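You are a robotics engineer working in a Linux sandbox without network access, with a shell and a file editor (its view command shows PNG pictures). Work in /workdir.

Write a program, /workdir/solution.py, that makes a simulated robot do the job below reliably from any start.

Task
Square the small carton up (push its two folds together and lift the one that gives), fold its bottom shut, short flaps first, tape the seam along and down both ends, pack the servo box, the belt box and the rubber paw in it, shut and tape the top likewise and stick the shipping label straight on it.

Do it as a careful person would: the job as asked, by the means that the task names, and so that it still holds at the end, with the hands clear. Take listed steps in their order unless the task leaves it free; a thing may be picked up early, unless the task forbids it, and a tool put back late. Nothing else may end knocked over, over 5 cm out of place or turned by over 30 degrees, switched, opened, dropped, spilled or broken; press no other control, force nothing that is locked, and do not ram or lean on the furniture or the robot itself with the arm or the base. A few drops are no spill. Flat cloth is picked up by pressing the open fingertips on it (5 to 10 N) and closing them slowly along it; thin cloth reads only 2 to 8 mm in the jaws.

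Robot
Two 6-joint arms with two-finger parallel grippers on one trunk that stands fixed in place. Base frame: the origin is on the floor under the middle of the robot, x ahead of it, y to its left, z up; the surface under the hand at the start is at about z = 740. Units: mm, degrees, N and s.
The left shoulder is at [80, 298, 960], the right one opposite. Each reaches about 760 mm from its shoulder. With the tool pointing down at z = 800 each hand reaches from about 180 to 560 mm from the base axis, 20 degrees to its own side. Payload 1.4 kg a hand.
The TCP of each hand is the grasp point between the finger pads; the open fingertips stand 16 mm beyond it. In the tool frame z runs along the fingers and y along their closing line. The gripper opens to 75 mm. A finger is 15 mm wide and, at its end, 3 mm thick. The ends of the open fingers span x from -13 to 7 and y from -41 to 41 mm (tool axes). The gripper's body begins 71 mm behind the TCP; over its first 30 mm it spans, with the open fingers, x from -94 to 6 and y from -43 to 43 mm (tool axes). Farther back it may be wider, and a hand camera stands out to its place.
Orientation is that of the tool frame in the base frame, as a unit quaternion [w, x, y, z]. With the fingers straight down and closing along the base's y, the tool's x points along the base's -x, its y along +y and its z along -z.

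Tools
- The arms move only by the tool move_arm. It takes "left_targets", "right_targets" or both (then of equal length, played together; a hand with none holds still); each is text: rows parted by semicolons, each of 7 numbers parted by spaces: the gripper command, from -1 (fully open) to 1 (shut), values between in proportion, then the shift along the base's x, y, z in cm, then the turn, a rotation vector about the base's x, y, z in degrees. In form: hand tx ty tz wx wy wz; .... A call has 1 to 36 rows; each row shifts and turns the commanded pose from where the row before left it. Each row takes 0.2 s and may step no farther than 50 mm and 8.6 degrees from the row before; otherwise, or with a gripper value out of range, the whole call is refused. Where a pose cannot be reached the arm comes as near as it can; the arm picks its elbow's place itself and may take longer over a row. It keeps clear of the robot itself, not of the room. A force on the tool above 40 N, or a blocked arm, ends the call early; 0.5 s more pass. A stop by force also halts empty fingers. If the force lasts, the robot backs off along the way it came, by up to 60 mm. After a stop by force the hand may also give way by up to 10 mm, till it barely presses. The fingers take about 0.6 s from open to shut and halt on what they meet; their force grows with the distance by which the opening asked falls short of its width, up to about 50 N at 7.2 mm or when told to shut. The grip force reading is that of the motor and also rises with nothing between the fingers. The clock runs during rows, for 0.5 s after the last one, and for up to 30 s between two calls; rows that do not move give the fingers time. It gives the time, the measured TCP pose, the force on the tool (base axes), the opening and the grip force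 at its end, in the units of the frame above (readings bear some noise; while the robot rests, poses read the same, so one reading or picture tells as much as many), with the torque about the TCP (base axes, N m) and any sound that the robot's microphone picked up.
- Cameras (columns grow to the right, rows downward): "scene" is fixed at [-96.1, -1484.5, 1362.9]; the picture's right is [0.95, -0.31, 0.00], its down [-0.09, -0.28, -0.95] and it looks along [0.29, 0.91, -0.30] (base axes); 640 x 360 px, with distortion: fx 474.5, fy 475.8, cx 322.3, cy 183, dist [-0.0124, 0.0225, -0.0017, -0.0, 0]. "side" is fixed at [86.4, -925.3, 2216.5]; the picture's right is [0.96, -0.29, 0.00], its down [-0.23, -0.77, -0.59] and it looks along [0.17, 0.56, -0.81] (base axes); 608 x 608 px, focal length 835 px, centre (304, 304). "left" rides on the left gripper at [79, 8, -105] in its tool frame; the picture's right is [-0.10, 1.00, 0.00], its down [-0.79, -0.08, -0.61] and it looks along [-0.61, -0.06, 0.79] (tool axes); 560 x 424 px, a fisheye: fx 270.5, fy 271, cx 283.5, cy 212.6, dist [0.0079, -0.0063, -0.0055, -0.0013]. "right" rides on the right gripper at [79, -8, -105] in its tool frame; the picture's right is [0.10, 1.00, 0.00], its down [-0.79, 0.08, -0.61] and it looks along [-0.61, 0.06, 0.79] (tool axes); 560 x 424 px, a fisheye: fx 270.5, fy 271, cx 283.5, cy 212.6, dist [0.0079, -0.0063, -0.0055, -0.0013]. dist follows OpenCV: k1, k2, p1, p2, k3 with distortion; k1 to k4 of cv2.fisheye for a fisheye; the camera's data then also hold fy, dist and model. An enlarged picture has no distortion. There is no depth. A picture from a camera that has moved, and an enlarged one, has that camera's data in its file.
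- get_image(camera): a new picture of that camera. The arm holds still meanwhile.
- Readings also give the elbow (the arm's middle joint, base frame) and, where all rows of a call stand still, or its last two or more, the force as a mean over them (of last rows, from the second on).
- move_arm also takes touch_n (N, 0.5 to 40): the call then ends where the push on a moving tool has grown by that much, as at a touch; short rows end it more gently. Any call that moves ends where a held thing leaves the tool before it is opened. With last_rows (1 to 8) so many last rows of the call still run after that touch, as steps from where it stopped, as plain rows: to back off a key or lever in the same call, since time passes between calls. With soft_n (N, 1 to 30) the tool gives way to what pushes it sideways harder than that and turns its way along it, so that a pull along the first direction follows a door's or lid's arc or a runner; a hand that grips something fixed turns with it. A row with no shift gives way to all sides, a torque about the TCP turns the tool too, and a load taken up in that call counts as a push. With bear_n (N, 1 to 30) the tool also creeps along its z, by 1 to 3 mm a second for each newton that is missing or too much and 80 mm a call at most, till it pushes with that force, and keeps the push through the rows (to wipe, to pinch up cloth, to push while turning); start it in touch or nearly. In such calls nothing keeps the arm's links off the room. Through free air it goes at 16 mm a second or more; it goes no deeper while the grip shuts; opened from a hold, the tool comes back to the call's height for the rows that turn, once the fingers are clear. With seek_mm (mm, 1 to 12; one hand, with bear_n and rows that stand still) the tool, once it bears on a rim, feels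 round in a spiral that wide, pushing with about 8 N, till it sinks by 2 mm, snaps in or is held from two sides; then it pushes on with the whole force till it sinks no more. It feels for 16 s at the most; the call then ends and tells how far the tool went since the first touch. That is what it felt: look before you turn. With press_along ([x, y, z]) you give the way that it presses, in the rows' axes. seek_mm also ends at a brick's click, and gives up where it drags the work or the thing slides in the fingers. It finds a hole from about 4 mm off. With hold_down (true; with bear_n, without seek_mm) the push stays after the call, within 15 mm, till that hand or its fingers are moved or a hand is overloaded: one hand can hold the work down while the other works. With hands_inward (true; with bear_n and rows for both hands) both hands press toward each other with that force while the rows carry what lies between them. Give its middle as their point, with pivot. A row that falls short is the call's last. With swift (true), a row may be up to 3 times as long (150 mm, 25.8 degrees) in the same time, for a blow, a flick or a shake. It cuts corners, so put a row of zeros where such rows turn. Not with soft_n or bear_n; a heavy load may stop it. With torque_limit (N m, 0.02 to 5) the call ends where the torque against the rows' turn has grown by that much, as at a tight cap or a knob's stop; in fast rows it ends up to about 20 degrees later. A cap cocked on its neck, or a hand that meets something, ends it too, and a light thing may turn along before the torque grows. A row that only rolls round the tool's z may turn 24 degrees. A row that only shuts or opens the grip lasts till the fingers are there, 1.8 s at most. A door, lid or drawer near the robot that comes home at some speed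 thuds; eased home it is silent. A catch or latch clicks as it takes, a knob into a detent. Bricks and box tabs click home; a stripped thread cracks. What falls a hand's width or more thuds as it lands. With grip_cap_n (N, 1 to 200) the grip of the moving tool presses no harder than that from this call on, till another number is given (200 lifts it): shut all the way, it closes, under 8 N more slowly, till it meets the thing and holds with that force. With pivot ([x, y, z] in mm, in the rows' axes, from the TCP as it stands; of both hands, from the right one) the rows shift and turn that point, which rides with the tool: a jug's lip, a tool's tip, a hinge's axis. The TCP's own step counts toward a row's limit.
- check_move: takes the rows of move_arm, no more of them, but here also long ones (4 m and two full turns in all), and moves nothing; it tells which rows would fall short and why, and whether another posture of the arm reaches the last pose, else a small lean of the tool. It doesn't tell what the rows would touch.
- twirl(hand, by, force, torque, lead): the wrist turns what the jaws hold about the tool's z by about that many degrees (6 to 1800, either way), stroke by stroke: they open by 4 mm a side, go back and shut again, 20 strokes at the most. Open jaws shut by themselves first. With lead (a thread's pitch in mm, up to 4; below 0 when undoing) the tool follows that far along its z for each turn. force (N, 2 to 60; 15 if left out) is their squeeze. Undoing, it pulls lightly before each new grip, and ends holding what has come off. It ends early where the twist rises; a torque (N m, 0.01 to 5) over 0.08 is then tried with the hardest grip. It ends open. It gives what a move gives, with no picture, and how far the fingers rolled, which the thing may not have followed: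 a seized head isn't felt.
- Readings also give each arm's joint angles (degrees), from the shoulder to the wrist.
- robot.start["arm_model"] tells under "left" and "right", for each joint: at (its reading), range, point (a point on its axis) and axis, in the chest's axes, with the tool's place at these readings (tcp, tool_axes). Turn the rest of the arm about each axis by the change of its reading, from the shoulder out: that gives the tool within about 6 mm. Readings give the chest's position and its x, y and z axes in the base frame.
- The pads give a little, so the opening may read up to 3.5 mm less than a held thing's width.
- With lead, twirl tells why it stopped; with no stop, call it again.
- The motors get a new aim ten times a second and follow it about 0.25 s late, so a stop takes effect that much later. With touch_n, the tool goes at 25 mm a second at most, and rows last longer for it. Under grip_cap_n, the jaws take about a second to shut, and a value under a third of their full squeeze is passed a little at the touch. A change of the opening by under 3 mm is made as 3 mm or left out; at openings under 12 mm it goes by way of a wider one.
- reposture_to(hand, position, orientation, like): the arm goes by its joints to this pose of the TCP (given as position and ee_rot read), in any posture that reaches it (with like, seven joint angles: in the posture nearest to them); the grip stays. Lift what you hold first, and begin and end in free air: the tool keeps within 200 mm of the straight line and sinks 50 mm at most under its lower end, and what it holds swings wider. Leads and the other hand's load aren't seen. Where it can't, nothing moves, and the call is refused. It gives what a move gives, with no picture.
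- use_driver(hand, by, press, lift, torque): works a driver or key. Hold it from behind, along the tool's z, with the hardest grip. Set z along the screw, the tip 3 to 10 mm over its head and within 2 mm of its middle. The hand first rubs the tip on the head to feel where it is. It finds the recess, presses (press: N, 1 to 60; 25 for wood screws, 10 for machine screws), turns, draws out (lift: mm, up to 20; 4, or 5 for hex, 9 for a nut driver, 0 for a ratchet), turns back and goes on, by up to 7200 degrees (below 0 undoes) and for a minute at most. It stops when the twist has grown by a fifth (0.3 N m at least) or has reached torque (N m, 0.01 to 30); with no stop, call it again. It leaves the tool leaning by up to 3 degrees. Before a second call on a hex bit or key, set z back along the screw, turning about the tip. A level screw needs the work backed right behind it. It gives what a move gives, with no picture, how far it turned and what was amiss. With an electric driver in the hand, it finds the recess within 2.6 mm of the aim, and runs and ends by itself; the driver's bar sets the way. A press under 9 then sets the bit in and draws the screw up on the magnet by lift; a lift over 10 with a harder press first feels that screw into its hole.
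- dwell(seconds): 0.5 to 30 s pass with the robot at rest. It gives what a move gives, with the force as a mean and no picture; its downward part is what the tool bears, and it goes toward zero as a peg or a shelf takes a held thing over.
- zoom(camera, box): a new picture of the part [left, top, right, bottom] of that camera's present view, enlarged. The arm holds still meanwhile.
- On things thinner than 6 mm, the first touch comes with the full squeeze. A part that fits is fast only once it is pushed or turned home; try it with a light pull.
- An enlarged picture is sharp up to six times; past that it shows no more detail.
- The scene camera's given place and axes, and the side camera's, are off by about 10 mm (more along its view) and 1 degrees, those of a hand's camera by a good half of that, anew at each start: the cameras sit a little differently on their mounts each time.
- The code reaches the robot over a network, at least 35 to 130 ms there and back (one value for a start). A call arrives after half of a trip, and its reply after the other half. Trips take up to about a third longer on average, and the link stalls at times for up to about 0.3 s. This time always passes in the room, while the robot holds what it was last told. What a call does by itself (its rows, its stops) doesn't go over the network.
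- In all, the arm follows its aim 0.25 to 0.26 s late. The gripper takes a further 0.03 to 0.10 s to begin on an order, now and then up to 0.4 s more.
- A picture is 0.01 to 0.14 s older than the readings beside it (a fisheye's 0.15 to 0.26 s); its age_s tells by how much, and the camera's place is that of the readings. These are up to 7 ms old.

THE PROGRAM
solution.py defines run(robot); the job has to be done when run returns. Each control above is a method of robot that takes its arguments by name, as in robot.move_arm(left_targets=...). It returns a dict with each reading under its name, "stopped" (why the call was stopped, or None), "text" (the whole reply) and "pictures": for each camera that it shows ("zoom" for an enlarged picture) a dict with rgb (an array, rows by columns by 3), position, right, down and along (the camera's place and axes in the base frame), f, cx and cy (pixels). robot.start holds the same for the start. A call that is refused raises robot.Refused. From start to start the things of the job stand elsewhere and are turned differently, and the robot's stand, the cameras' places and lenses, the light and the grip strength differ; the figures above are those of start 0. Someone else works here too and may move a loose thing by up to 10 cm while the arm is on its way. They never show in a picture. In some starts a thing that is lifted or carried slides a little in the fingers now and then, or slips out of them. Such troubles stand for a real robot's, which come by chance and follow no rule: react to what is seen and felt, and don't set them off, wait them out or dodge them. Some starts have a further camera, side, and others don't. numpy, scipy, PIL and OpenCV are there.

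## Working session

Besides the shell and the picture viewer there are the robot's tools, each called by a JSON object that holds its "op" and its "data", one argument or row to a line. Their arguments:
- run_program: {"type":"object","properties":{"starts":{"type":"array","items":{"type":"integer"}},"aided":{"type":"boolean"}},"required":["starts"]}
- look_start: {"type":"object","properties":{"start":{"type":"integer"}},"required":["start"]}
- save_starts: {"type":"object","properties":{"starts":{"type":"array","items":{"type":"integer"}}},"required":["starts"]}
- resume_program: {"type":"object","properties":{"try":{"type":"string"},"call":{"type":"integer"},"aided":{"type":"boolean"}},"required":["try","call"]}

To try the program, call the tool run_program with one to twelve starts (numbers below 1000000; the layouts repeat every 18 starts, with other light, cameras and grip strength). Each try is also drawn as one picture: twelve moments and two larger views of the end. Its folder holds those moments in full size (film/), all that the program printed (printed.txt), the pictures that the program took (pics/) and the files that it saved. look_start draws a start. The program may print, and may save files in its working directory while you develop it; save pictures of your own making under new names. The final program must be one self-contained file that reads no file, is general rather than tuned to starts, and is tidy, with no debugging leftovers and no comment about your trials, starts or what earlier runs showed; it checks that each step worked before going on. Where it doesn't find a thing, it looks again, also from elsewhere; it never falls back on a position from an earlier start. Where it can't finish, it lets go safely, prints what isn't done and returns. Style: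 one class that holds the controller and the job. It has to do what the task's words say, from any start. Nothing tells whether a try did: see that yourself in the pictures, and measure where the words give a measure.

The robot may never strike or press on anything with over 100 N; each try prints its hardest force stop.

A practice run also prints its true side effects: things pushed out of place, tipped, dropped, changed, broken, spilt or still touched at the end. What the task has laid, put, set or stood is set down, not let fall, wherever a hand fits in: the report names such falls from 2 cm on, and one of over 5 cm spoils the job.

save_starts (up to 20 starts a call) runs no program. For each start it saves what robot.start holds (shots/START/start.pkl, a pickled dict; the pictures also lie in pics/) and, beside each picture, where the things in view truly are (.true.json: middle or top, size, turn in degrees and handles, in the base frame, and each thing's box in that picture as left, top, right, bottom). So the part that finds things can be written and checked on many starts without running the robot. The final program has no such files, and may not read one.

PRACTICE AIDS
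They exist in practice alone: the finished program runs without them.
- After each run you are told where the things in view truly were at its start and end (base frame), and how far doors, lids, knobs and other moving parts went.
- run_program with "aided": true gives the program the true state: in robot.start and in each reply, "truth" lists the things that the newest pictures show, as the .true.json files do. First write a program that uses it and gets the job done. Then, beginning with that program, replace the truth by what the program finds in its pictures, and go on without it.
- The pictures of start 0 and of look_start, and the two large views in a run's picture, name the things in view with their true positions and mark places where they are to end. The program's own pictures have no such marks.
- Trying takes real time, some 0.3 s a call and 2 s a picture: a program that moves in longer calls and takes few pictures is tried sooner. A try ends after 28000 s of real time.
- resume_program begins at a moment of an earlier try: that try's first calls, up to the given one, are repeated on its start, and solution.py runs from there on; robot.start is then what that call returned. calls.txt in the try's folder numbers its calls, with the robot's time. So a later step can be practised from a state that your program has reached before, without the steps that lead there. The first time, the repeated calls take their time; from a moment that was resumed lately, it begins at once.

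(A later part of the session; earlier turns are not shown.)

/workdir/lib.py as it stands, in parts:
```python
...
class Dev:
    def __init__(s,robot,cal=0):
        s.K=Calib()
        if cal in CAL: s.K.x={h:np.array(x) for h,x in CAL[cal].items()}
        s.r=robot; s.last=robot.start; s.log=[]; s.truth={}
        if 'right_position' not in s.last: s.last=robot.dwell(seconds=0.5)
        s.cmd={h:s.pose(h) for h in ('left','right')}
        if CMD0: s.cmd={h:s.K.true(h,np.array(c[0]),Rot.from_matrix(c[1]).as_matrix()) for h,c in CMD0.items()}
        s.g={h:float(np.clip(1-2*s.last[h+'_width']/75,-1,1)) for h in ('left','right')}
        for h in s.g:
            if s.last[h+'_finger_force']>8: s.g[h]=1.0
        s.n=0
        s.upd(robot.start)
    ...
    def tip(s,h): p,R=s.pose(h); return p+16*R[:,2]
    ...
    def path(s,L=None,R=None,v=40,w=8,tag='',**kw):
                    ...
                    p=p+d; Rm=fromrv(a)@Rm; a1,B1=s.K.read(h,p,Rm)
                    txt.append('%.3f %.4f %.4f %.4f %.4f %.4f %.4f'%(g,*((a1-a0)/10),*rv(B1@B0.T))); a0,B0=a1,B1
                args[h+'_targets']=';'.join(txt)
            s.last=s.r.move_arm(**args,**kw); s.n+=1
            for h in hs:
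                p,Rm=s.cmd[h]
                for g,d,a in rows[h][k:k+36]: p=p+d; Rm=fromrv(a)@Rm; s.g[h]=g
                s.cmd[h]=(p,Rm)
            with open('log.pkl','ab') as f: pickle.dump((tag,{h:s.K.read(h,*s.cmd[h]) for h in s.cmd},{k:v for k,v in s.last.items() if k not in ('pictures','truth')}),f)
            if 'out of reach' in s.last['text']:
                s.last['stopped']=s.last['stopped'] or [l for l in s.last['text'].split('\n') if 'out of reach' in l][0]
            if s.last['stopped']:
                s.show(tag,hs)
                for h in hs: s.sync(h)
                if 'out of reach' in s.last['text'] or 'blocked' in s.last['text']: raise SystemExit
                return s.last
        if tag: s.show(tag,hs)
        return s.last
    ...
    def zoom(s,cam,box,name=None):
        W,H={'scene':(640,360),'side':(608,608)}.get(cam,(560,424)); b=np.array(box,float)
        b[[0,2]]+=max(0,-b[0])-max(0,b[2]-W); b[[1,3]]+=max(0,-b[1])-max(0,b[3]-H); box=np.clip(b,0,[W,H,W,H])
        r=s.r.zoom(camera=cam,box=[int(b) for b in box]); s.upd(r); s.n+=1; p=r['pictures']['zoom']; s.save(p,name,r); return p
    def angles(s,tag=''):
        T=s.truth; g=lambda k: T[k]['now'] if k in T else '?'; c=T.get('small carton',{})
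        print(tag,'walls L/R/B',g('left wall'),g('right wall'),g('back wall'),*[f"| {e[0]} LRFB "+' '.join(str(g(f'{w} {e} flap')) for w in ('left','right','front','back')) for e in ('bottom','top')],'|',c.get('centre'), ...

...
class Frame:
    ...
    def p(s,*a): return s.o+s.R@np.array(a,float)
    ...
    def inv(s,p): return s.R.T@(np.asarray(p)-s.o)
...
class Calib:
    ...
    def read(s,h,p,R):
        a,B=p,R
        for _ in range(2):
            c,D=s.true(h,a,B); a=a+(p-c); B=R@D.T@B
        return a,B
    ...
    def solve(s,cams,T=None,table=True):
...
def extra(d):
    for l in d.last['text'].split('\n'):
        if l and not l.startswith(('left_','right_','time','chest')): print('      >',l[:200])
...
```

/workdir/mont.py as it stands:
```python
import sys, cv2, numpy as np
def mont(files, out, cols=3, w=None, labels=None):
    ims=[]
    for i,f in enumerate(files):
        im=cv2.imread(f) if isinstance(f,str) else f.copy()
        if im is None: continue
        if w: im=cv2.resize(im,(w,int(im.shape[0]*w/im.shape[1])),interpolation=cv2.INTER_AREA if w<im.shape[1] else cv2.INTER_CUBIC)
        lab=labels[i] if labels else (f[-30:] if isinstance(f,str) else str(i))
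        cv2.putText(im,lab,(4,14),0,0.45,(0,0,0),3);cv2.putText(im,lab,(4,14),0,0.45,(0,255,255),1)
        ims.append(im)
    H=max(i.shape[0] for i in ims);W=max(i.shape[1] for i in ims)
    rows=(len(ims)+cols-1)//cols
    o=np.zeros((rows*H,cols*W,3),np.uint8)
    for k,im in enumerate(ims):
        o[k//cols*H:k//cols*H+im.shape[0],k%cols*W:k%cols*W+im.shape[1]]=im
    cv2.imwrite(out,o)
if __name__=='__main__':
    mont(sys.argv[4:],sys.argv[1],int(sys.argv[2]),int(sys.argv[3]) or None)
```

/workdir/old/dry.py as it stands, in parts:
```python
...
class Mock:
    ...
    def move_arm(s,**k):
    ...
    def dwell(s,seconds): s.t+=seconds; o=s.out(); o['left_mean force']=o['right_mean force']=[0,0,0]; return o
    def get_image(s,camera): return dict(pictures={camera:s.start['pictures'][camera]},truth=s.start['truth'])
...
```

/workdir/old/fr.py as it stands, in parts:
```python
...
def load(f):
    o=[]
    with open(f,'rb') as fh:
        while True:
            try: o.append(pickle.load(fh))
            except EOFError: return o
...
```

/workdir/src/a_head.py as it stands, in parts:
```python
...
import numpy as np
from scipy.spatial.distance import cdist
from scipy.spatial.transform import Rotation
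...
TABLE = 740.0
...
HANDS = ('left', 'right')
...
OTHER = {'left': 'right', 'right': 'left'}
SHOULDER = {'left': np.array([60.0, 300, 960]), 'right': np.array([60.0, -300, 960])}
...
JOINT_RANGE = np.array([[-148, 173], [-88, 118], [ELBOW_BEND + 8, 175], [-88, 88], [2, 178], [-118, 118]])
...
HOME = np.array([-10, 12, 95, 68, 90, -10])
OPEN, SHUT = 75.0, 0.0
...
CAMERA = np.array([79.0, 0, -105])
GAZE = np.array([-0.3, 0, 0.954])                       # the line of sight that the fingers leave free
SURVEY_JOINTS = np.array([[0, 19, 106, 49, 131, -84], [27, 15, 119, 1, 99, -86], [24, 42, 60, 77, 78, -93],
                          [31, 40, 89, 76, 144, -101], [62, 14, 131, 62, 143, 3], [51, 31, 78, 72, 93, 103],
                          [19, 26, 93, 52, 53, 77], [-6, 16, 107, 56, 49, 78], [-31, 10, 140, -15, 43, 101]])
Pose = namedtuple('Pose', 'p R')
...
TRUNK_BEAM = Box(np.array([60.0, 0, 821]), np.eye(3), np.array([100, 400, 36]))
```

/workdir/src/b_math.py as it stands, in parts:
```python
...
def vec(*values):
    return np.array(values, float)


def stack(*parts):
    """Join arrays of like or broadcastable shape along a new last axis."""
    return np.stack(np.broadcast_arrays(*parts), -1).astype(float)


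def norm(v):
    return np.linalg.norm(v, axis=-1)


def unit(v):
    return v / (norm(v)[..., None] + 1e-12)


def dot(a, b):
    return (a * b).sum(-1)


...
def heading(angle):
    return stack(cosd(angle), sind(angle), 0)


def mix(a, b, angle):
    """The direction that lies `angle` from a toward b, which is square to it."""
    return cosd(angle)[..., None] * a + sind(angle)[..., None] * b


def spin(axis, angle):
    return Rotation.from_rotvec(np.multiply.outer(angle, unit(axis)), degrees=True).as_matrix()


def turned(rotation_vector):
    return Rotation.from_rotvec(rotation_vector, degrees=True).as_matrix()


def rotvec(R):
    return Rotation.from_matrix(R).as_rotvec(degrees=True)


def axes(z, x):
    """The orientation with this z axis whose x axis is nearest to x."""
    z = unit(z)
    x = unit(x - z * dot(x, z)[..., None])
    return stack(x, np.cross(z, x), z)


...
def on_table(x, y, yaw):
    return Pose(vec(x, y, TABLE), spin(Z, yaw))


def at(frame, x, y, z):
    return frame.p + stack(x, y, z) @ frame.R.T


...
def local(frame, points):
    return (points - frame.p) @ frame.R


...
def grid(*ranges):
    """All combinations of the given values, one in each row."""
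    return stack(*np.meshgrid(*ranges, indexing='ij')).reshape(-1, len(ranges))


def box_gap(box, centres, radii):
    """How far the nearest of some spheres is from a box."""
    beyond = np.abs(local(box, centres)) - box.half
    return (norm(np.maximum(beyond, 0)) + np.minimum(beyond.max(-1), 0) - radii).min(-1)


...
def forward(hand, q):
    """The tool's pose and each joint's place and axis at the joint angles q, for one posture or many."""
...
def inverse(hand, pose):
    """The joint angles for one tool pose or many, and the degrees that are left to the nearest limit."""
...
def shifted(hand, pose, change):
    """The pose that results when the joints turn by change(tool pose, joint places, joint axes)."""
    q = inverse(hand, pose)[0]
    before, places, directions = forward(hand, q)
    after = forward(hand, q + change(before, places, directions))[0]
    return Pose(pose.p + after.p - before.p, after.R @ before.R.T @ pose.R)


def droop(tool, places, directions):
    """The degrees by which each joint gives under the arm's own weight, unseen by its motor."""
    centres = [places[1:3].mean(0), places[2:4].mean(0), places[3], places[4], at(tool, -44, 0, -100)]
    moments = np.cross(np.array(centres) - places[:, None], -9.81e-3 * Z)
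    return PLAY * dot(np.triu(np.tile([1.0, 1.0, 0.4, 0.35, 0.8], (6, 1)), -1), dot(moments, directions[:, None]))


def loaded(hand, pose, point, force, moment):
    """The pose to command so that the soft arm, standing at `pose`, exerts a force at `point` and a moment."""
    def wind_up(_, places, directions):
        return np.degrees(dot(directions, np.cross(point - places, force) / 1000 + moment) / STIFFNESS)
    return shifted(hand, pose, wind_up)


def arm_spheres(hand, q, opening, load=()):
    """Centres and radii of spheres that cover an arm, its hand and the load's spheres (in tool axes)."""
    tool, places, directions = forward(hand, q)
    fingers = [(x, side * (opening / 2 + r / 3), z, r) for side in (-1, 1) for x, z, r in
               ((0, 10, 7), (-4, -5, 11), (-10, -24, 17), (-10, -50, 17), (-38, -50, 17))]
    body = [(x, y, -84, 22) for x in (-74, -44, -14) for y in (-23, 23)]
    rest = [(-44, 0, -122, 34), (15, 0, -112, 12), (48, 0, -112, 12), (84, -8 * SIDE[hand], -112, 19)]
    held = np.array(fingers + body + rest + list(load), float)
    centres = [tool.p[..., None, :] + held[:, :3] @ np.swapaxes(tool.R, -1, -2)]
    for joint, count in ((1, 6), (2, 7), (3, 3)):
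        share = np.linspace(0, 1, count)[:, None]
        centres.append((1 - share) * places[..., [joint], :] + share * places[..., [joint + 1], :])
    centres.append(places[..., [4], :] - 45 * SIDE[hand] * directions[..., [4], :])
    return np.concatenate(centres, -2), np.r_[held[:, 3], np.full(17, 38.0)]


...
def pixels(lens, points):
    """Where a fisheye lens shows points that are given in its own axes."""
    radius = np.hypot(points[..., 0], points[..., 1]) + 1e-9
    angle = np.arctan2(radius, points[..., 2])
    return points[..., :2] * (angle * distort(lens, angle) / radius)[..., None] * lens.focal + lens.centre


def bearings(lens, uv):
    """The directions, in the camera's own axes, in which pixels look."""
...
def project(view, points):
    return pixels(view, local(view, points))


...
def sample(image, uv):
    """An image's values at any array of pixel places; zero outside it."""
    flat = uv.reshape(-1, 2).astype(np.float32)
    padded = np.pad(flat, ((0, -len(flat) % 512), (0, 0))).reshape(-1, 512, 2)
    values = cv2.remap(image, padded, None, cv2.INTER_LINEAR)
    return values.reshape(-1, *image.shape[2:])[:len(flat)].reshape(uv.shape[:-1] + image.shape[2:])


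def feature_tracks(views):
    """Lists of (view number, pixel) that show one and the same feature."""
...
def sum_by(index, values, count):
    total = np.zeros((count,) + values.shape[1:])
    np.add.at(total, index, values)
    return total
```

View /workdir/v/a.png

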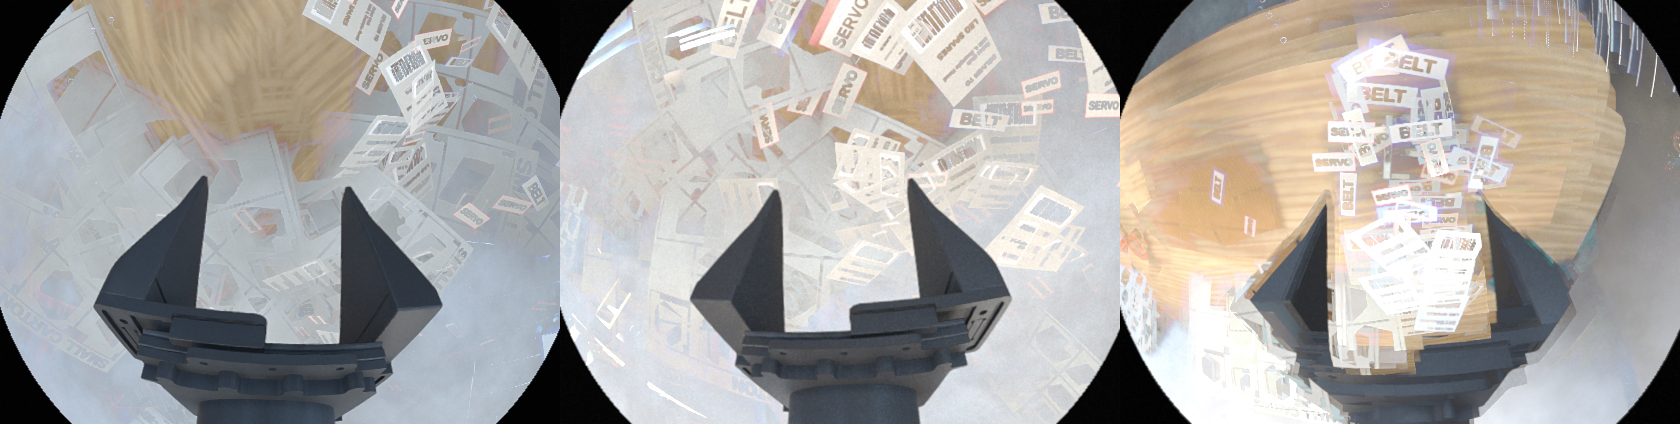

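```bash
cd /workdir
cat >> src/b_math.py <<'E'

def triangulate(eyes, rays, point_of, count):
    """The points where bundles of rays meet, and which of them lie sensibly in front of their cameras."""
    square = np.eye(3) - rays[:, :, None] * rays[:, None, :]
    points = np.linalg.solve(sum_by(point_of, square, count) + 1e-9 * np.eye(3),
                             sum_by(point_of, square @ eyes[..., None], count))[..., 0]
    seen = points[point_of] - eyes
    wrong = (dot(unit(seen), rays) < 0.95) | (norm(seen) < 120) | (norm(seen) > 4000)
    return points, np.bincount(point_of, wrong, count) == 0

E
cat > src/d_arm.py <<'E'

class Packer:
    """The controller of both arms, what it sees, and the job."""

    def __init__(self, robot):
        self.robot = robot
        self.reading = robot.start
        self.random = np.random.default_rng(0)
        self.errors = {hand: np.zeros(12) for hand in HANDS}    # of six joint readings, camera place and camera turn
        self.order = {hand: self.read_pose(hand) for hand in HANDS}    # the commanded poses, in the robot's own terms
        self.lag = {hand: np.zeros(6) for hand in HANDS}    # what has to be added to an aim for the hand to get there
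        self.opening = {hand: OPEN for hand in HANDS}
        self.load = {hand: () for hand in HANDS}
        self.heard = ''
        self.floor = TABLE + 130    # free travel stays above this height
        self.leaflet = self.carton = self.gun = None

    # ------------------------------------------------------------------------------------------------ the arms

    def read_pose(self, hand):
        w, x, y, z = self.reading[f'{hand}_ee_rot']
        return Pose(vec(*self.reading[f'{hand}_position']), Rotation.from_quat([x, y, z, w]).as_matrix())

    def width(self, hand):
        return self.reading[f'{hand}_width']

    def true_pose(self, hand, read):
        return shifted(hand, read, lambda *arm: self.errors[hand][:6] + droop(*arm))

    def as_read(self, hand, true):
        return shifted(hand, true, lambda *arm: -self.errors[hand][:6] - droop(*arm))

    def pose(self, hand):
        return self.true_pose(hand, self.read_pose(hand))

    def joints(self, hand):
        return inverse(hand, self.order[hand])[0]

    def command(self, hand, aim):
        """The pose to order for an aim. Where the arm falls short, the tool leans outward about its tip."""
        lag = self.lag[hand]
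        outward = (aim.p - SHOULDER[hand]) * (X + Y)
        for lean in range(0, 41, 2):
            R = spin(np.cross(outward, Z), lean) @ turned(lag[3:]) @ aim.R
            pose = Pose(aim.p + lag[:3] - R @ aim.tip, R)
            if inverse(hand, pose)[1] > -3:
                pose = self.as_read(hand, loaded(hand, pose, aim.p, aim.force, aim.moment))
                if inverse(hand, pose)[1] > 2:
                    return pose
        raise RuntimeError(f'the {hand} hand cannot reach {aim.p.round()}')

    def play(self, paths, step=35, swing=7, rest=0, **options):
        """Move the hands together through lists of commanded poses, in rows of at most `step` mm and `swing` degrees."""
        rows = {hand: [] for hand in paths}
        for poses in zip(*paths.values()):
            legs = {hand: np.r_[pose.p - self.order[hand].p, rotvec(pose.R @ self.order[hand].R.T)]
                    for hand, pose in zip(paths, poses)}
            count = 1 + int(max(max(norm(leg[:3]) / step, norm(leg[3:]) / swing) for leg in legs.values()))
            for hand, pose in zip(paths, poses):
                rows[hand] += [legs[hand] / count * (0.1, 0.1, 0.1, 1, 1, 1)] * count
                self.order[hand] = pose
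        texts = {hand: [' '.join(f'{value:.4f}' for value in (1 - 2 * self.opening[hand] / OPEN, *row))
                        for row in rows[hand] + [np.zeros(6)] * rest] for hand in paths}
        self.heard = ''
        for first in range(0, max(map(len, texts.values())), 36):
            targets = {f'{hand}_targets': '; '.join(text[first:first + 36]) for hand, text in texts.items()}
            self.reading = self.robot.move_arm(**targets, **options)
            self.heard += str(self.reading.get('heard') or '')
            if self.reading['stopped'] or 'out of reach' in self.reading['text']:
                self.order.update({hand: self.read_pose(hand) for hand in paths})
                raise RuntimeError(f'a move ended early: {self.reading["stopped"] or "out of reach"}')

    def drive(self, step=12, swing=5, gain=0.5, turn_gain=0.0, **aims):
        """Move hands in straight lines to an aim or through a list of aims, and learn how far they lag behind."""
        aims = {hand: aim if isinstance(aim, list) else [aim] for hand, aim in aims.items()}
        self.play({hand: [self.command(hand, aim) for aim in path] for hand, path in aims.items()}, step, swing)
        misses = {}
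        for hand, path in aims.items():
            aim, pose = path[-1], self.pose(hand)
            misses[hand] = aim.p - at(pose, *aim.tip)
            self.lag[hand] = self.lag[hand] + np.r_[gain * (misses[hand] - aim.gives * (misses[hand] @ aim.gives)),
                                                    turn_gain * rotvec(aim.R @ pose.R.T)]
            self.lag[hand] = np.clip(self.lag[hand], -vec(25, 25, 25, 8, 8, 8), vec(25, 25, 25, 8, 8, 8))
        return misses

    def settle(self, within=2.0, step=15, turn_gain=0.0, **aims):
        """Drive to aims in free air, and again until the hands are there."""
        for _ in range(4):
            if max(map(norm, self.drive(step, gain=0.8, turn_gain=turn_gain, **aims).values())) < within:
                return

    def grip(self, hand, opening, **options):
        self.opening[hand] = opening
        self.play({hand: [self.order[hand]]}, **options)
        return self.width(hand)

    def wait(self, seconds):
        self.reading = self.robot.dwell(seconds=seconds)

    def room(self, hand, q):
        """How much room postures have, beyond a margin, to the table's things, the robot, the leaflet and the carton."""
        centres, radii = self.spheres(hand, q)
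        other, other_radii = self.spheres(OTHER[hand], self.joints(OTHER[hand]))
        apart = (cdist(centres.reshape(-1, 3), other) - other_radii).min(-1).reshape(centres.shape[:-1])
        boxes = [TRUNK_BEAM] + [box for box in (self.leaflet, self.carton and carton_box(self.carton)) if box]
        return stack((centres[..., 2] - radii).min(-1) - self.floor, (apart - radii).min(-1) - 45,
                     *[box_gap(box, centres, radii) - 25 for box in boxes])

    def spheres(self, hand, q):
        return arm_spheres(hand, q + self.errors[hand][:6], self.opening[hand], self.load[hand])

    def route(self, hand, goal):
        """Joint angles along a short free way to the posture `goal`, or None. Near its ends it may have less room."""
        start = self.joints(hand)
        lever = vec(6, 6, 5, 3, 3, 2)
        noise = self.random.normal(size=(400, 2, 6)) * np.linspace(0.3, 1.6, 400)[:, None, None] * (12, 12, 14, 18, 14, 14)
        vias = np.array([0.8 * start + 0.2 * goal, 0.2 * start + 0.8 * goal]) + noise - vec(0, 8, 3, -6, 0, 0)
        vias[::3] = (start + goal) / 2 + 1.5 * noise[::3, :1] - vec(0, 10, 3, -6, 0, 0)
        ways = [np.vstack([start, via, goal]) for via in np.clip(vias, JOINT_RANGE[:, 0] + 6, JOINT_RANGE[:, 1] - 6)]
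        ways.sort(key=lambda corners: norm(np.diff(corners, axis=0) * lever).sum())
        for corners in [np.array([start, goal])] + ways:
            marks = np.r_[0, np.cumsum(norm(np.diff(corners, axis=0) * lever) + 1e-6)]
            gone = np.linspace(0, marks[-1], int(marks[-1] / 20) + 2)
            q = stack(*[np.interp(gone, marks, angles) for angles in corners.T])
            room = self.room(hand, q)
            least = np.minimum(room[0] + 0.1 * gone[:, None], room[-1] + 0.1 * gone[::-1, None])
            if (room > np.minimum(least, 0) - 3).all() and np.allclose(inverse(hand, forward(hand, q)[0])[0], q):
                return q
        return None

    def travel(self, **goals):
        """Bring hands through free air, one after the other, to aims or to joint angles."""
        for hand, goal in goals.items():
            self.lag[hand] = np.zeros(6)
            q = inverse(hand, self.command(hand, goal))[0] if isinstance(goal, Aim) else goal
            path = self.route(hand, q) if self.room(hand, q)[1] > -25 else None
            if path is None and not self.load[OTHER[hand]] and q is not HOME:
                self.travel(**{OTHER[hand]: HOME})
                path = self.route(hand, q)
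            if path is None:
                raise RuntimeError(f'the {hand} hand finds no free way')
            poses = [Pose(p, R) for p, R in zip(*forward(hand, path[1:])[0])]
            self.play({hand: poses}, rest=2)

    # --------------------------------------------------------------------------------------------- the cameras

    def camera_pose(self, view):
        tool, errors = self.true_pose(view.hand, view.tool), self.errors[view.hand]
        return Pose(at(tool, *view.mount.p + errors[6:9]), tool.R @ turned(errors[9:]) @ view.mount.R)

    def picture(self, hand):
        """A view from a hand's camera, with the mask of the pixels that the robot does not cover."""
        shot = self.robot.get_image(camera=hand)['pictures'][hand]
        tool = self.read_pose(hand)
        told = axes(vec(*shot['along']), vec(*shot['right']))
        view = SimpleNamespace(hand=hand, rgb=shot['rgb'], tool=tool, dist=shot['dist'],
                               mount=Pose(local(tool, vec(*shot['position'])), tool.R.T @ told),
                               focal=vec(shot['f'], shot['fy']), centre=vec(shot['cx'], shot['cy']))
        view.p, view.R = self.camera_pose(view)
        view.clear = cv2.circle(np.zeros(view.rgb.shape[:2], np.uint8), view.centre.astype(int), 272, 255, -1)
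        for arm in HANDS:
            width = self.width(arm)
            centres, radii = arm_spheres(arm, inverse(arm, self.pose(arm))[0], width, self.load[arm])
            for centre, radius in zip(local(view, centres), radii):
                if centre[2] > 0.3 * norm(centre) > 0.4 * radius:
                    cv2.circle(view.clear, pixels(view, centre).astype(int),
                               int(view.focal[0] * np.arcsin(radius / norm(centre))) + 4, 0, -1)
        return view

    def look(self, hand, target, bearing, elevation=55, distance=380):
        """A view of a point from about the given bearing, elevation and distance, as the arm can manage."""
        stray = self.random.normal(size=(3000, 3)) * np.linspace(0.3, 2, 3000)[:, None]
        eyes = target + (distance + 30 * stray[:, :1]) * mix(heading(bearing + 15 * stray[:, 1]), Z,
                                                            np.minimum(elevation + 8 * stray[:, 2], 88))
        R = axes(target - eyes, heading(self.random.uniform(0, 360, 3000))) @ axes(GAZE, X).T
        q, margin = inverse(hand, Pose(eyes - R @ CAMERA, R))
        cost = dot(stray, stray) + norm(q - self.joints(hand)) / 40
        q = q[np.argsort(np.where(margin > 8, cost, np.inf))[:min(300, (margin > 8).sum())]]
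        free = q[self.room(hand, q).min(-1) > 5] if len(q) else q
        if not len(free):
            raise RuntimeError(f'the {hand} camera finds no place to look from')
        self.travel(**{hand: free[0]})
        return self.picture(hand)

    def calibrate(self, views):
        """Adjust views, features and the arms' errors until they agree. Returns the well-placed features."""
        tracks = feature_tracks(views)
        count, size = len(tracks), 6 * len(views)
        view_of, uv = map(np.array, zip(*[sight for track in tracks for sight in track]))
        point_of = np.repeat(np.arange(count), [len(track) for track in tracks])
        rays = np.array([bearings(views[i], pixel) for i, pixel in zip(view_of, uv)])
        lens = views[0]
        for turn, scale in enumerate([15] * 3 + [6] * 3 + [2.5] * 3 + [1] * 9):
            eyes, R = np.array([view.p for view in views])[view_of], np.array([view.R for view in views])[view_of]
            if turn in (0, 3, 6, 9):
                points, good = triangulate(eyes, (R @ rays[..., None])[..., 0], point_of, count)
            seen = points[point_of] - eyes
            inside = (seen[:, None] @ R)[:, 0]
            error = pixels(lens, inside) - pixels(lens, rays)
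            by_point = stack(*[pixels(lens, inside + 1e-3 * e) - pixels(lens, inside) for e in (X, Y, Z)]) \
                @ R.transpose(0, 2, 1) * 1e3
            by_view = np.concatenate([-by_point, np.cross(by_point, seen[:, None])], -1)
            weight = (good[point_of] / (1 + dot(error, error) / scale ** 2) / max(0.4, scale / 3) ** 2)[:, None, None]
            point_t, view_t = weight * by_point.transpose(0, 2, 1), weight * by_view.transpose(0, 2, 1)
            firmness = sum_by(point_of, point_t @ by_point, count) * (1 + 1e-4 * np.eye(3)) + 1e-7 * np.eye(3)
            point_pull = sum_by(point_of, point_t @ error[..., None], count)[..., 0]
            if turn == 12:
                sure = good & (np.linalg.inv(firmness)[:, 2, 2] < 2.25)
                levels = TABLE + np.arange(-12, 12, 0.25)
                level = levels[np.exp(-0.5 * ((points[sure, 2:] - levels) / 1.5) ** 2).sum(0).argmax()]
                on_top = sure & (np.abs(points[:, 2] - level) < 3)
            if turn >= 12:
                firmness[on_top, 2, 2] += 0.25
                point_pull[on_top, 2] += 0.25 * (points[on_top, 2] - TABLE)
            spread = np.linalg.inv(firmness)
            link = np.zeros((count, len(views), 6, 3))
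            link[point_of, view_of] = view_t @ by_point
            link = link.reshape(count, size, 3)
            matrix, pull = self.arm_terms(views)
            matrix[:size, :size] += block_diag(*sum_by(view_of, view_t @ by_view, len(views))) \
                - np.tensordot(link @ spread, link, ((0, 2), (0, 2)))
            pull[:size] += sum_by(view_of, view_t @ error[..., None], len(views)).ravel() \
                - (link @ spread @ point_pull[..., None]).sum(0)[:, 0]
            change = -np.linalg.solve(matrix, pull)
            points = points - (spread @ (point_pull + change[:size] @ link)[..., None])[..., 0]
            for view, step in zip(views, change[:size].reshape(-1, 6)):
                view.p, view.R = view.p + step[:3], turned(np.degrees(step[3:])) @ view.R
            for hand, step in zip(HANDS, change[size:].reshape(2, 12)):
                self.errors[hand] = self.errors[hand] + step
        if (np.bincount(view_of, good[point_of] & (norm(error) < 1), len(views)) > 20).mean() < 0.6:
            raise RuntimeError('the survey shows too little to calibrate the arms')
        return points[good & (np.trace(spread, axis1=1, axis2=2) < 9)]

    def arm_terms(self, views):
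        """Normal equations that tie each view to its arm, and keep the arms' errors small."""
        size = 6 * len(views)
        prior = np.tile(np.repeat([1.5, 1.5, 5, 0.35], 3) ** -2.0, 2)
        slack = np.repeat([0.6, np.radians(0.09)], 3) ** -2.0
        matrix = np.diag(np.r_[np.zeros(size), prior])
        pull = np.r_[np.zeros(size), prior * np.concatenate([self.errors[hand] for hand in HANDS])]
        for i, view in enumerate(views):
            expected = self.camera_pose(view)
            tool, places, directions = forward(view.hand, inverse(view.hand, view.tool)[0])
            by_joints = np.radians(np.vstack([np.cross(directions, expected.p - places).T, directions.T]))
            slope = np.zeros((6, size + 24))
            slope[:, 6 * i:6 * i + 6] = np.eye(6)
            first = size + 12 * HANDS.index(view.hand)
            slope[:, first:first + 12] = -np.hstack([by_joints, block_diag(tool.R, np.radians(tool.R))])
            matrix += slope.T * slack @ slope
            pull += slope.T * slack @ np.r_[view.p - expected.p, np.radians(rotvec(view.R @ expected.R.T))]
        return matrix, pull

E
sed -i 's/^from scipy.spatial.distance import cdist/from scipy.linalg import block_diag\nfrom scipy.spatial.distance import cdist/' src/a_head.py
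cat > src/c_shapes.py <<'E'

def carton_box(carton): return None
E
cat > src/e_see.py <<'E'
    def survey(self):
        self.opening = {hand: SHUT for hand in HANDS}
        self.travel(left=HOME, right=HOME)
        views = []
        for hand in HANDS:
            for q in SURVEY_JOINTS:
                self.travel(**{hand: q})
                views.append(self.picture(hand))
            self.travel(**{hand: HOME})
        self.points = self.calibrate(views)
        self.views = views

E
cat > src/f_job.py <<'E'
    def steps(self):
        return [('survey the table', self.survey)]

    def work(self):
        for name, step in self.steps():
            step()


def run(robot):
    Packer(robot).work()
E
cat > dev.py <<'E'


# ======================= development wrapper (never part of the final program) =======================
import base64, pickle, time, traceback, zlib
np.set_printoptions(precision=1, suppress=True, linewidth=200)
def enc(o):
    if isinstance(o, tuple) and hasattr(o, '_fields'): return {'__nt': type(o).__name__, 'v': [enc(x) for x in o]}
    if isinstance(o, SimpleNamespace): return {'__ns': enc(vars(o))}
    if isinstance(o, dict): return {k: enc(v) for k, v in o.items()}
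    if isinstance(o, (list, tuple)): return type(o)(enc(x) for x in o)
    return o
def dec(o):
    if isinstance(o, dict):
        if '__nt' in o: return globals()[o['__nt']](*[dec(x) for x in o['v']])
        if '__ns' in o: return SimpleNamespace(**dec(o['__ns']))
        return {k: dec(v) for k, v in o.items()}
    if isinstance(o, (list, tuple)): return type(o)(dec(x) for x in o)
    return o
def dump(name, o):
    with open(name, 'ab') as f: pickle.dump(enc(o), f)
class Proxy:
    def __init__(s, robot): s.r = robot; s.start = robot.start; s.Refused = robot.Refused; s.n = 0; s.truth = {}; s.fresh = []; s.up(robot.start); s.tag = ''
    def up(s, r):
        if r.get('truth') is not None:
            s.fresh = r['truth']
            for t in r['truth']: s.truth[t['name'].replace('small carton ', '')] = t
    def __getattr__(s, name):
        def call(**k):
            r = getattr(s.r, name)(**k); s.n += 1; s.up(r); s.last = r
            dump('calls.pk', dict(n=s.n, name=name, tag=s.tag, args=k, reply={a: b for a, b in r.items() if a not in ('pictures', 'truth')}))
            return r
        return call
def note(*a):
    with open('notes.txt', 'a') as f: print(*a, file=f)
class Base(Packer):
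    def __init__(s, robot):
        robot = Proxy(robot)
        if 'right_position' not in robot.start: robot.start = robot.r.dwell(seconds=0.5); extra = 1
        else: extra = 0
        super().__init__(robot); s.index = 0
        if OPT.get('state'):
            st = dec(pickle.loads(zlib.decompress(base64.b64decode(OPT['state'])))); robot.n = st.pop('_n') + extra; robot.truth = st.pop('_truth'); s.__dict__.update(st)
    def save(s, name):
        st = {k: v for k, v in vars(s).items() if k not in ('robot', 'views', 'points')}; st['reading'] = {k: v for k, v in s.reading.items() if k not in ('pictures', 'truth')}
        st['_n'] = s.robot.n; st['_truth'] = s.robot.truth; dump(f'state_{name}.pk', st)
    def picture(s, hand):
        v = super().picture(hand)
        dump('views.pk', dict(n=s.robot.n, tag=s.robot.tag, view={k: x for k, x in vars(v).items() if k != 'rgb'} | {'clear': cv2.imencode('.png', v.clear)[1]}, truth=s.robot.fresh, carton=s.carton)); v.n = s.robot.n
        return v
    def shot(s, name, target=None, w=110, cam='scene'):
        """a debugging picture from a fixed camera"""
        if OPT.get('dry'): return
        if 'fixed' not in vars(s): s.fixed = {}
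        if cam not in s.fixed: s.fixed[cam] = {k: v for k, v in s.robot.get_image(camera=cam)['pictures'][cam].items() if k != 'rgb'}
        c = s.fixed[cam]; d = (vec(420, -70, 850) if target is None else target) - c['position']; W, H = (640, 360) if cam == 'scene' else (608, 608)
        u = vec(d @ c['right'], d @ c['down']) / (d @ c['along']) * c['f'] + (c['cx'], c['cy']); w = min(W / 2, w * c['f'] / (d @ c['along']) * 3.3); b = np.r_[u - (w, w * H / W), u + (w, w * H / W)]
        b[[0, 2]] += max(0, -b[0]) - max(0, b[2] - W); b[[1, 3]] += max(0, -b[1]) - max(0, b[3] - H)
        cv2.imwrite(f'{s.robot.n:03d}_{name}.jpg', s.robot.zoom(camera=cam, box=[int(x) for x in np.clip(b, 0, [W, H, W, H])])['pictures']['zoom']['rgb'][:, :, ::-1]); note(s.robot.n, name, s.true_line())
    def true_line(s):
        T = s.robot.truth; g = lambda k: round(T[k]['now']) if k in T else '?'; c = T.get('small carton', {})
        return f"wall {g('left wall')} " + ' '.join(e[0] + ' ' + ' '.join(str(g(f'{w} {e} flap')) for w in ('left', 'right', 'front', 'back')) for e in ('bottom', 'top')) + f" {c.get('centre')} {c.get('yaw')} {c.get('tilt')}"
    def steps(s):
        def wrapped(i, name, step):
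            def go():
                s.robot.tag = name; s.index = i; s.save(str(i)); note(f'== {i} {name} call {s.robot.n} t {s.reading["time"]} cpu {time.process_time():.0f}')
                try: return step()
                except BaseException: note(traceback.format_exc()); raise
            return go
        L = [(n, wrapped(i, n, f)) for i, (n, f) in enumerate(super().steps())]
        s.end = min(len(L), OPT.get('to', 99) + 1)
        return L[s.index:s.end]
E
cat > devx.py <<'E'
class Dev(Base):
    def survey(s):
        super().survey(); dump('survey.pk', dict(errors=s.errors, points=s.points, poses=[(v.n, v.p, v.R) for v in s.views]))
        print({h: e.round(2).tolist() for h, e in s.errors.items()}, len(s.points))
E
cat > mk.py <<'E'
"""mk.py [final] [to=N] [from=RUN:STEP] [x=extra.py] [key=value] : builds solution.py"""
import sys,glob,base64,zlib,pickle,os
src=''.join(open(f).read() for f in sorted(glob.glob('/workdir/src/*.py')))
if 'final' not in sys.argv:
    O=dict(a.split('=',1) for a in sys.argv[1:] if '=' in a); O={k:int(v) if v.isdigit() else v for k,v in O.items()}
    if 'from' in O:
        r,k=O['from'].split(':'); run=glob.glob(f'/workdir/runs/{r}*')[0]; b=open(f'{run}/state_{k}.pk','rb').read(); O['state']=base64.b64encode(zlib.compress(b)).decode()
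        print('resume',os.path.basename(run),'call',pickle.loads(b)['_n'],'t',pickle.loads(b)['reading']['time'])
    src+=f'\n\nOPT = {O!r}\n'+open('/workdir/dev.py').read()+open('/workdir/devx.py').read()+(open('/workdir/'+O['x']).read() if 'x' in O else '')
    src+='''
def run(robot):
    d = Dev(robot)
    try: d.work()
    finally: d.index = getattr(d, 'end', 0); d.save('end'); note('end call', d.robot.n, 't', d.reading['time'], 'cpu', round(time.process_time()))
'''
open('/workdir/solution.py','w').write(src); compile(src,'solution.py','exec')
E
python3 mk.py
```

```text
(no output)
```

{"op": "run_program", "data": {
  "starts": [2],
  "aided": true
}}

```text
start 2: the program ran to its end; ended at 100 s after 40 calls; force stops 0; side effects: none; picture: runs/057_start2/film.png
truly, at the start (base frame, mm): small carton middle [511.0, -93.0, 742.0], turned -179.0 degrees; servo box middle [440.0, 171.0, 764.0], turned 150.0 degrees; small carton inside top [510.0, -51.0, 818.0], turned -179.0 degrees; belt box middle [352.0, 130.0, 761.0], turned 145.0 degrees; rubber paw middle [352.0, 226.0, 764.0], turned -33.0 degrees; shipping label middle [552.0, 205.0, 815.0], turned -90.0 degrees; small carton back wall middle [361.0, -97.0, 751.0], turned to 178.0 degrees (shut 90.0, open 0.0); small carton right top flap middle [328.0, -180.0, 744.0], turned to -0.0 degrees (shut 90.0, open 0.0); small carton back top flap middle [363.0, -183.0, 751.0], turned to 0.0 degrees (shut 90.0, open 0.0); small carton right bottom flap middle [324.0, -15.0, 744.0], turned to -0.0 degrees (shut 90.0, open 0.0); small carton back bottom flap middle [359.0, -10.0, 751.0], turned to 0.0 degrees (shut 90.0, open 0.0); small carton front top flap middle [513.0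, -179.0, 742.0], turned to 0.0 degrees (shut 90.0, open 0.0); small carton front bottom flap middle [509.0, -7.0, 742.0], turned to 0.0 degrees (shut 90.0, open 0.0); small carton left wall middle [546.0, -92.0, 748.0], turned to 2.0 degrees (shut 90.0, open 0.0); small carton left top flap middle [548.0, -175.0, 748.0], turned to 0.0 degrees (shut 90.0, open 0.0); small carton left bottom flap middle [544.0, -10.0, 748.0], turned to 0.0 degrees (shut 90.0, open 0.0)
truly, at the end (base frame, mm): small carton middle [511.0, -93.0, 742.0], turned -179.0 degrees; servo box middle [440.0, 171.0, 764.0], turned 150.0 degrees; small carton inside top [510.0, -51.0, 818.0], turned -179.0 degrees; belt box middle [352.0, 130.0, 761.0], turned 145.0 degrees; rubber paw middle [352.0, 226.0, 764.0], turned -33.0 degrees; shipping label middle [552.0, 205.0, 815.0], turned -90.0 degrees; red tape gun middle [468.0, -454.0, 769.0], turned 0.0 degrees; small carton back top flap middle [363.0, -183.0, 751.0], turned to 0.0 degrees (shut 90.0, open 0.0); small carton right top flap middle [328.0, -180.0, 744.0], turned to -0.0 degrees (shut 90.0, open 0.0); order board middle [376.0, 167.0, 744.0], turned 147.0 degrees; small carton front top flap middle [513.0, -179.0, 742.0], turned to 0.0 degrees (shut 90.0, open 0.0); label feeder middle [578.0, 205.0, 777.0], turned -90.0 degrees; small carton back wall middle [361.0, -97.0, 751.0], turned to 178.0 degrees (shut 90.0, open 0.0); small carton left top flap middle [548.0, -175.0, 748.0], turned to 0.0 degrees (shut 90.0, open 0.0); teal t-shirt middle [639.0, 430.0, 772.0], its own corners (two of the hem, then the upper outer ends) [[554.0, 415.0, 742.0], [631.0, 434.0, 741.0], [687.0, 331.0, 741.0], [582.0, 503.0, 741.0]],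 the middle of its top edge [728.0, 402.0, 742.0], 20% lying open; small carton left wall middle [546.0, -92.0, 748.0], turned to 2.0 degrees (shut 90.0, open 0.0)
truly, parts that move: small carton back wall turns from 90 (shut) to 0 (open) degrees: 178 at the start, 178 to 178 on the way, 178 at the end; small carton right top flap turns from 90 (shut) to 0 (open) degrees: -0 at the start, -0 to -0 on the way, -0 at the end; small carton back top flap turns from 90 (shut) to 0 (open) degrees: 0 at the start, 0 to 0 on the way, 0 at the end; small carton right bottom flap turns from 90 (shut) to 0 (open) degrees: -0 at the start, -0 to -0 on the way, -0 at the end; small carton back bottom flap turns from 90 (shut) to 0 (open) degrees: 0 at the start, 0 to 0 on the way, 0 at the end; small carton front top flap turns from 90 (shut) to 0 (open) degrees: 0 at the start, 0 to 0 on the way, 0 at the end; small carton front bottom flap turns from 90 (shut) to 0 (open) degrees: 0 at the start, 0 to 0 on the way, 0 at the end; small carton left wall turns from 90 (shut) to 0 (open) degrees: 2 at the start, 2 to 2 on the way, 2 at the end
{'left': [-1.89, -0.17, 0.31, 1.26, -0.84, 1.15, 0.74, -0.45, -3.49, -0.08, 0.0, -0.06], 'right': [2.0, -0.76, 0.49, -2.95, 0.38, 0.77, -0.48, 7.39, -6.59, 0.09, 0.2, -0.07]} 984
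```

```bash
cd /workdir; cat runs/057_start2/notes.txt; cat > off.py <<'E'
"""offline helpers: exec(open('off.py').read())"""
import glob,pickle,json,time,sys,os
SRC=''.join(open(f).read() for f in sorted(glob.glob('/workdir/src/*.py'))); OPT={'dry':1}
exec(compile(SRC,'src','exec')); exec(open('/workdir/dev.py').read())
from mont import mont
def loadall(f):
    L=[]
    with open(f,'rb') as h:
        while True:
            try: L.append(dec(pickle.load(h)))
            except EOFError: return L
def rundir(r): return sorted(glob.glob(f'/workdir/runs/{r}*'))[-1]
def load_views(r,rgb=True):
    d=rundir(r); out=[]; cal={}
    if os.path.exists(d+'/survey.pk'): cal={n:(p,R) for n,p,R in loadall(d+'/survey.pk')[0]['poses']}
    for o in loadall(d+'/views.pk'):
        v=SimpleNamespace(**o['view']); v.n=o['n']; v.tag=o['tag']; v.guess=o['carton']; v.truth={t['name'].replace('small carton ',''):t for t in o['truth']}; v.run=os.path.basename(d)
        v.file=d+'/pics/'+PICS(d)[len(out)]
        if rgb: v.rgb=cv2.imread(v.file)[:,:,::-1].copy(); v.clear=cv2.imdecode(v.clear,0)
        if v.n in cal: v.p,v.R=cal[v.n]
        out.append(v)
    return out
_P={}
def PICS(d):
    if d not in _P: _P[d]=sorted((f for f in os.listdir(d+'/pics') if f.endswith(('left.png','right.png')) and not f.startswith('000')),key=lambda f:int(f.split('_')[0]))
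    return _P[d]
def truths(views):
    T={}
    for v in views: T.update(v.truth)
    return T
def masked(v):
    im=v.rgb[:,:,::-1].copy(); cv2.drawContours(im,cv2.findContours(v.clear,cv2.RETR_LIST,cv2.CHAIN_APPROX_SIMPLE)[0],-1,(255,0,255),1); return im
E
ls runs/057_start2/pics | tr '\n' ' '; python3 - <<'E'
exec(open('off.py').read())
V=load_views('057'); print([v.n for v in V]); mont([masked(v) for v in V],'v/a.png',5,340,[f'{v.n} {v.hand}' for v in V])
E
```

```text
== 0 survey the table call 0 t 0.0 cpu 1
end call 40 t 100.1 cpu 20
000_left.json 000_left.png 000_right.json 000_right.png 000_scene.json 000_scene.png 000_side.json 000_side.png 006_left.json 006_left.png 008_left.json 008_left.png 011_left.json 011_left.png 013_left.json 013_left.png 016_left.json 016_left.png 019_left.json 019_left.png 021_left.json 021_left.png 024_left.json 024_left.png 026_left.json 026_left.png 031_right.json 031_right.png 033_right.json 033_right.png 036_right.json 036_right.png 038_right.json 038_right.png 041_right.json 041_right.png 044_right.json 044_right.png 046_right.json 046_right.png 049_right.json 049_right.png 051_right.json 051_right.png [4, 6, 8, 10, 12, 14, 16, 18, 20, 23, 25, 27, 29, 31, 33, 35, 37, 39]
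```

View /workdir/v/a.png

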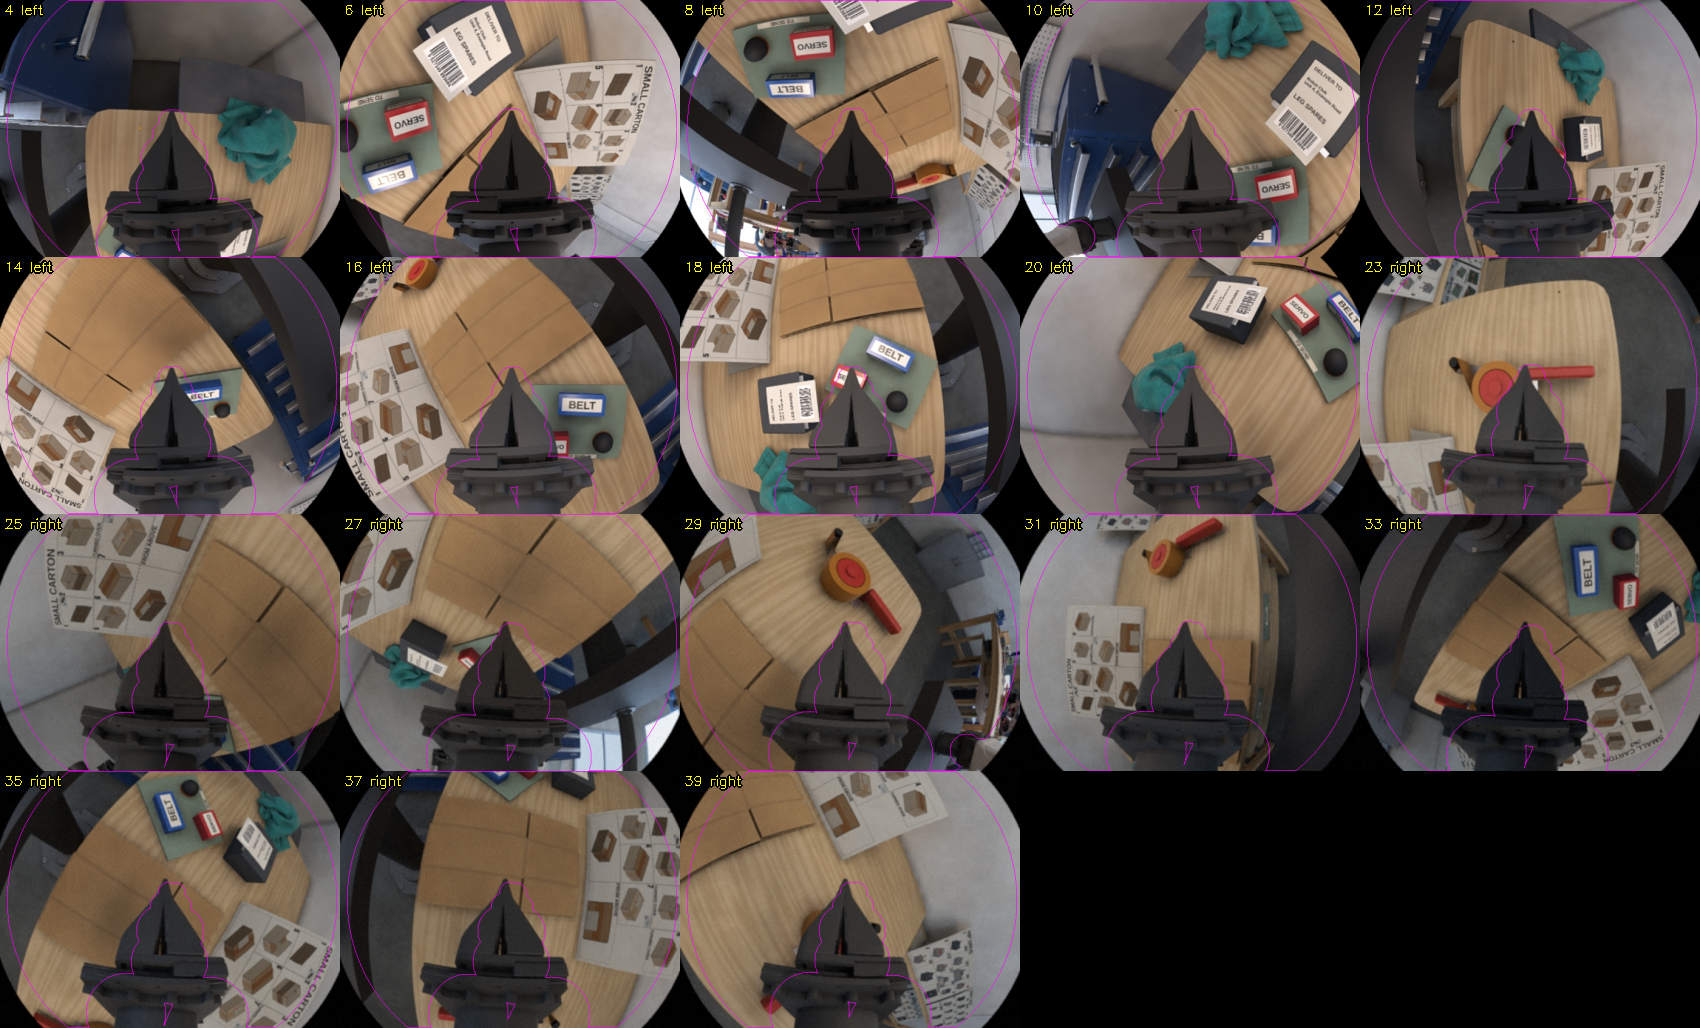

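```bash
cd /workdir; python3 - <<'E'
import re
s=open('src/b_math.py').read()
s=s.replace("""    fingers = [(x, side * (opening / 2 + r / 3), z, r) for side in (-1, 1) for x, z, r in
               ((0, 10, 7), (-4, -5, 11), (-10, -24, 17), (-10, -50, 17), (-38, -50, 17))]
    body = [(x, y, -84, 22) for x in (-74, -44, -14) for y in (-23, 23)]
""","""    fingers = [(x, side * (opening / 2 + y), z, r) for side in (-1, 1) for x, y, z, r in
               ((1, 2, 10, 7), (-3, 4, -5, 11), (-7, 8, -25, 16), (-8, 14, -50, 17), (-38, 10, -50, 17))]
    body = [(x, y, -84, 22) for x in (-74, -44, -14) for y in (-30, 0, 30)]
""")
open('src/b_math.py','w').write(s)
s=open('src/d_arm.py').read()
s=s.replace("norm(centre))) + 4, 0, -1)","norm(centre))) + 8, 0, -1)")
open('src/d_arm.py','w').write(s)
E
cat > /tmp/t.py <<'E'
exec(open('/workdir/off.py').read())
V=load_views('057'); T=truths(V); S=loadall(rundir('057')+'/survey.pk')[0]
xs=np.arange(850,150,-1.5); ys=np.arange(560,-760,-1.5); P=np.c_[grid(xs,ys),np.full(len(xs)*len(ys),740.)].reshape(len(xs),len(ys),3)
O=[];M=[]
for v in V:
    uv=project(v,P); O.append(sample(v.rgb,uv).astype(np.float32)); M.append((sample(v.clear,uv)>250)&(unit(v.p-P)[...,2]>0.45))
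O=np.array(O);M=np.array(M); O[~M]=np.nan
med=np.nanmedian(O,0); im=np.nan_to_num(med)[:,:,::-1].astype(np.uint8).copy(); px=lambda p:(int((560-p[1])/1.5),int((850-p[0])/1.5))
for n in ('small carton','order board'):
    t=T[n]; F=on_table(*t['centre'][:2],t['yaw']); a,b=t['size'][0]/2,t['size'][1]/2; box=(-113,263,-124,124) if n=='small carton' else (-a,a,-b,b)
    for i,j in((0,2),(1,2),(1,3),(0,3)): cv2.circle(im,px(at(F,box[i],box[j],0)),2,(255,0,255),-1)
for p in S['points']: cv2.circle(im,px(p),1,(0,255,0) if abs(p[2]-740)<3 else (255,0,0),-1)
L=np.log(O+8); c=np.nanmedian(np.stack([L[...,0]-L[...,1],L[...,1]-L[...,2]],-1),0)
im2=np.dstack([np.clip(np.nan_to_num(c[...,1])*400+50,0,255)]*2+[np.clip(np.nan_to_num(c[...,0])*400+100,0,255)]).astype(np.uint8)
cv2.imwrite('/workdir/v/a.png',np.hstack([im,im2]))
for x,y in ((400,-300),(450,-600),(400,-93),(200,-200),(700,-50),(400,180)):
    i,j=px((x,y))[::-1]
    for h in HANDS:
        k=[v.hand==h for v in V]; l=L[k][:,i-8:i+8,j-8:j+8].reshape(-1,3); print(x,y,h,np.nanmedian(l[:,0]-l[:,1]).round(2),np.nanmedian(l[:,1]-l[:,2]).round(2),end=' | ')
    print()
print(T.get('carton leaflet'))
E
python3 /tmp/t.py 2>&1 | grep -v -i warn | grep -v "^  "
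```

```text
400 -300 left 0.2 0.26 | 400 -300 right 0.16 0.26 | 
450 -600 left nan nan | 450 -600 right 0.15 0.23 | 
400 -93 left 0.26 0.35 | 400 -93 right 0.23 0.32 | 
200 -200 left nan nan | 200 -200 right 0.0 0.0 | 
700 -50 left 0.22 0.22 | 700 -50 right 0.04 0.06 | 
400 180 left 0.06 0.04 | 400 180 right 0.06 0.1 | 
{'name': 'carton leaflet', 'centre': [748.0, -115.0, 873.0], 'size': [420.0, 193.0, 265.0], 'yaw': -90.0, 'tilt': 0, 'foot_top_z': [740.0, 1005.0]}
```

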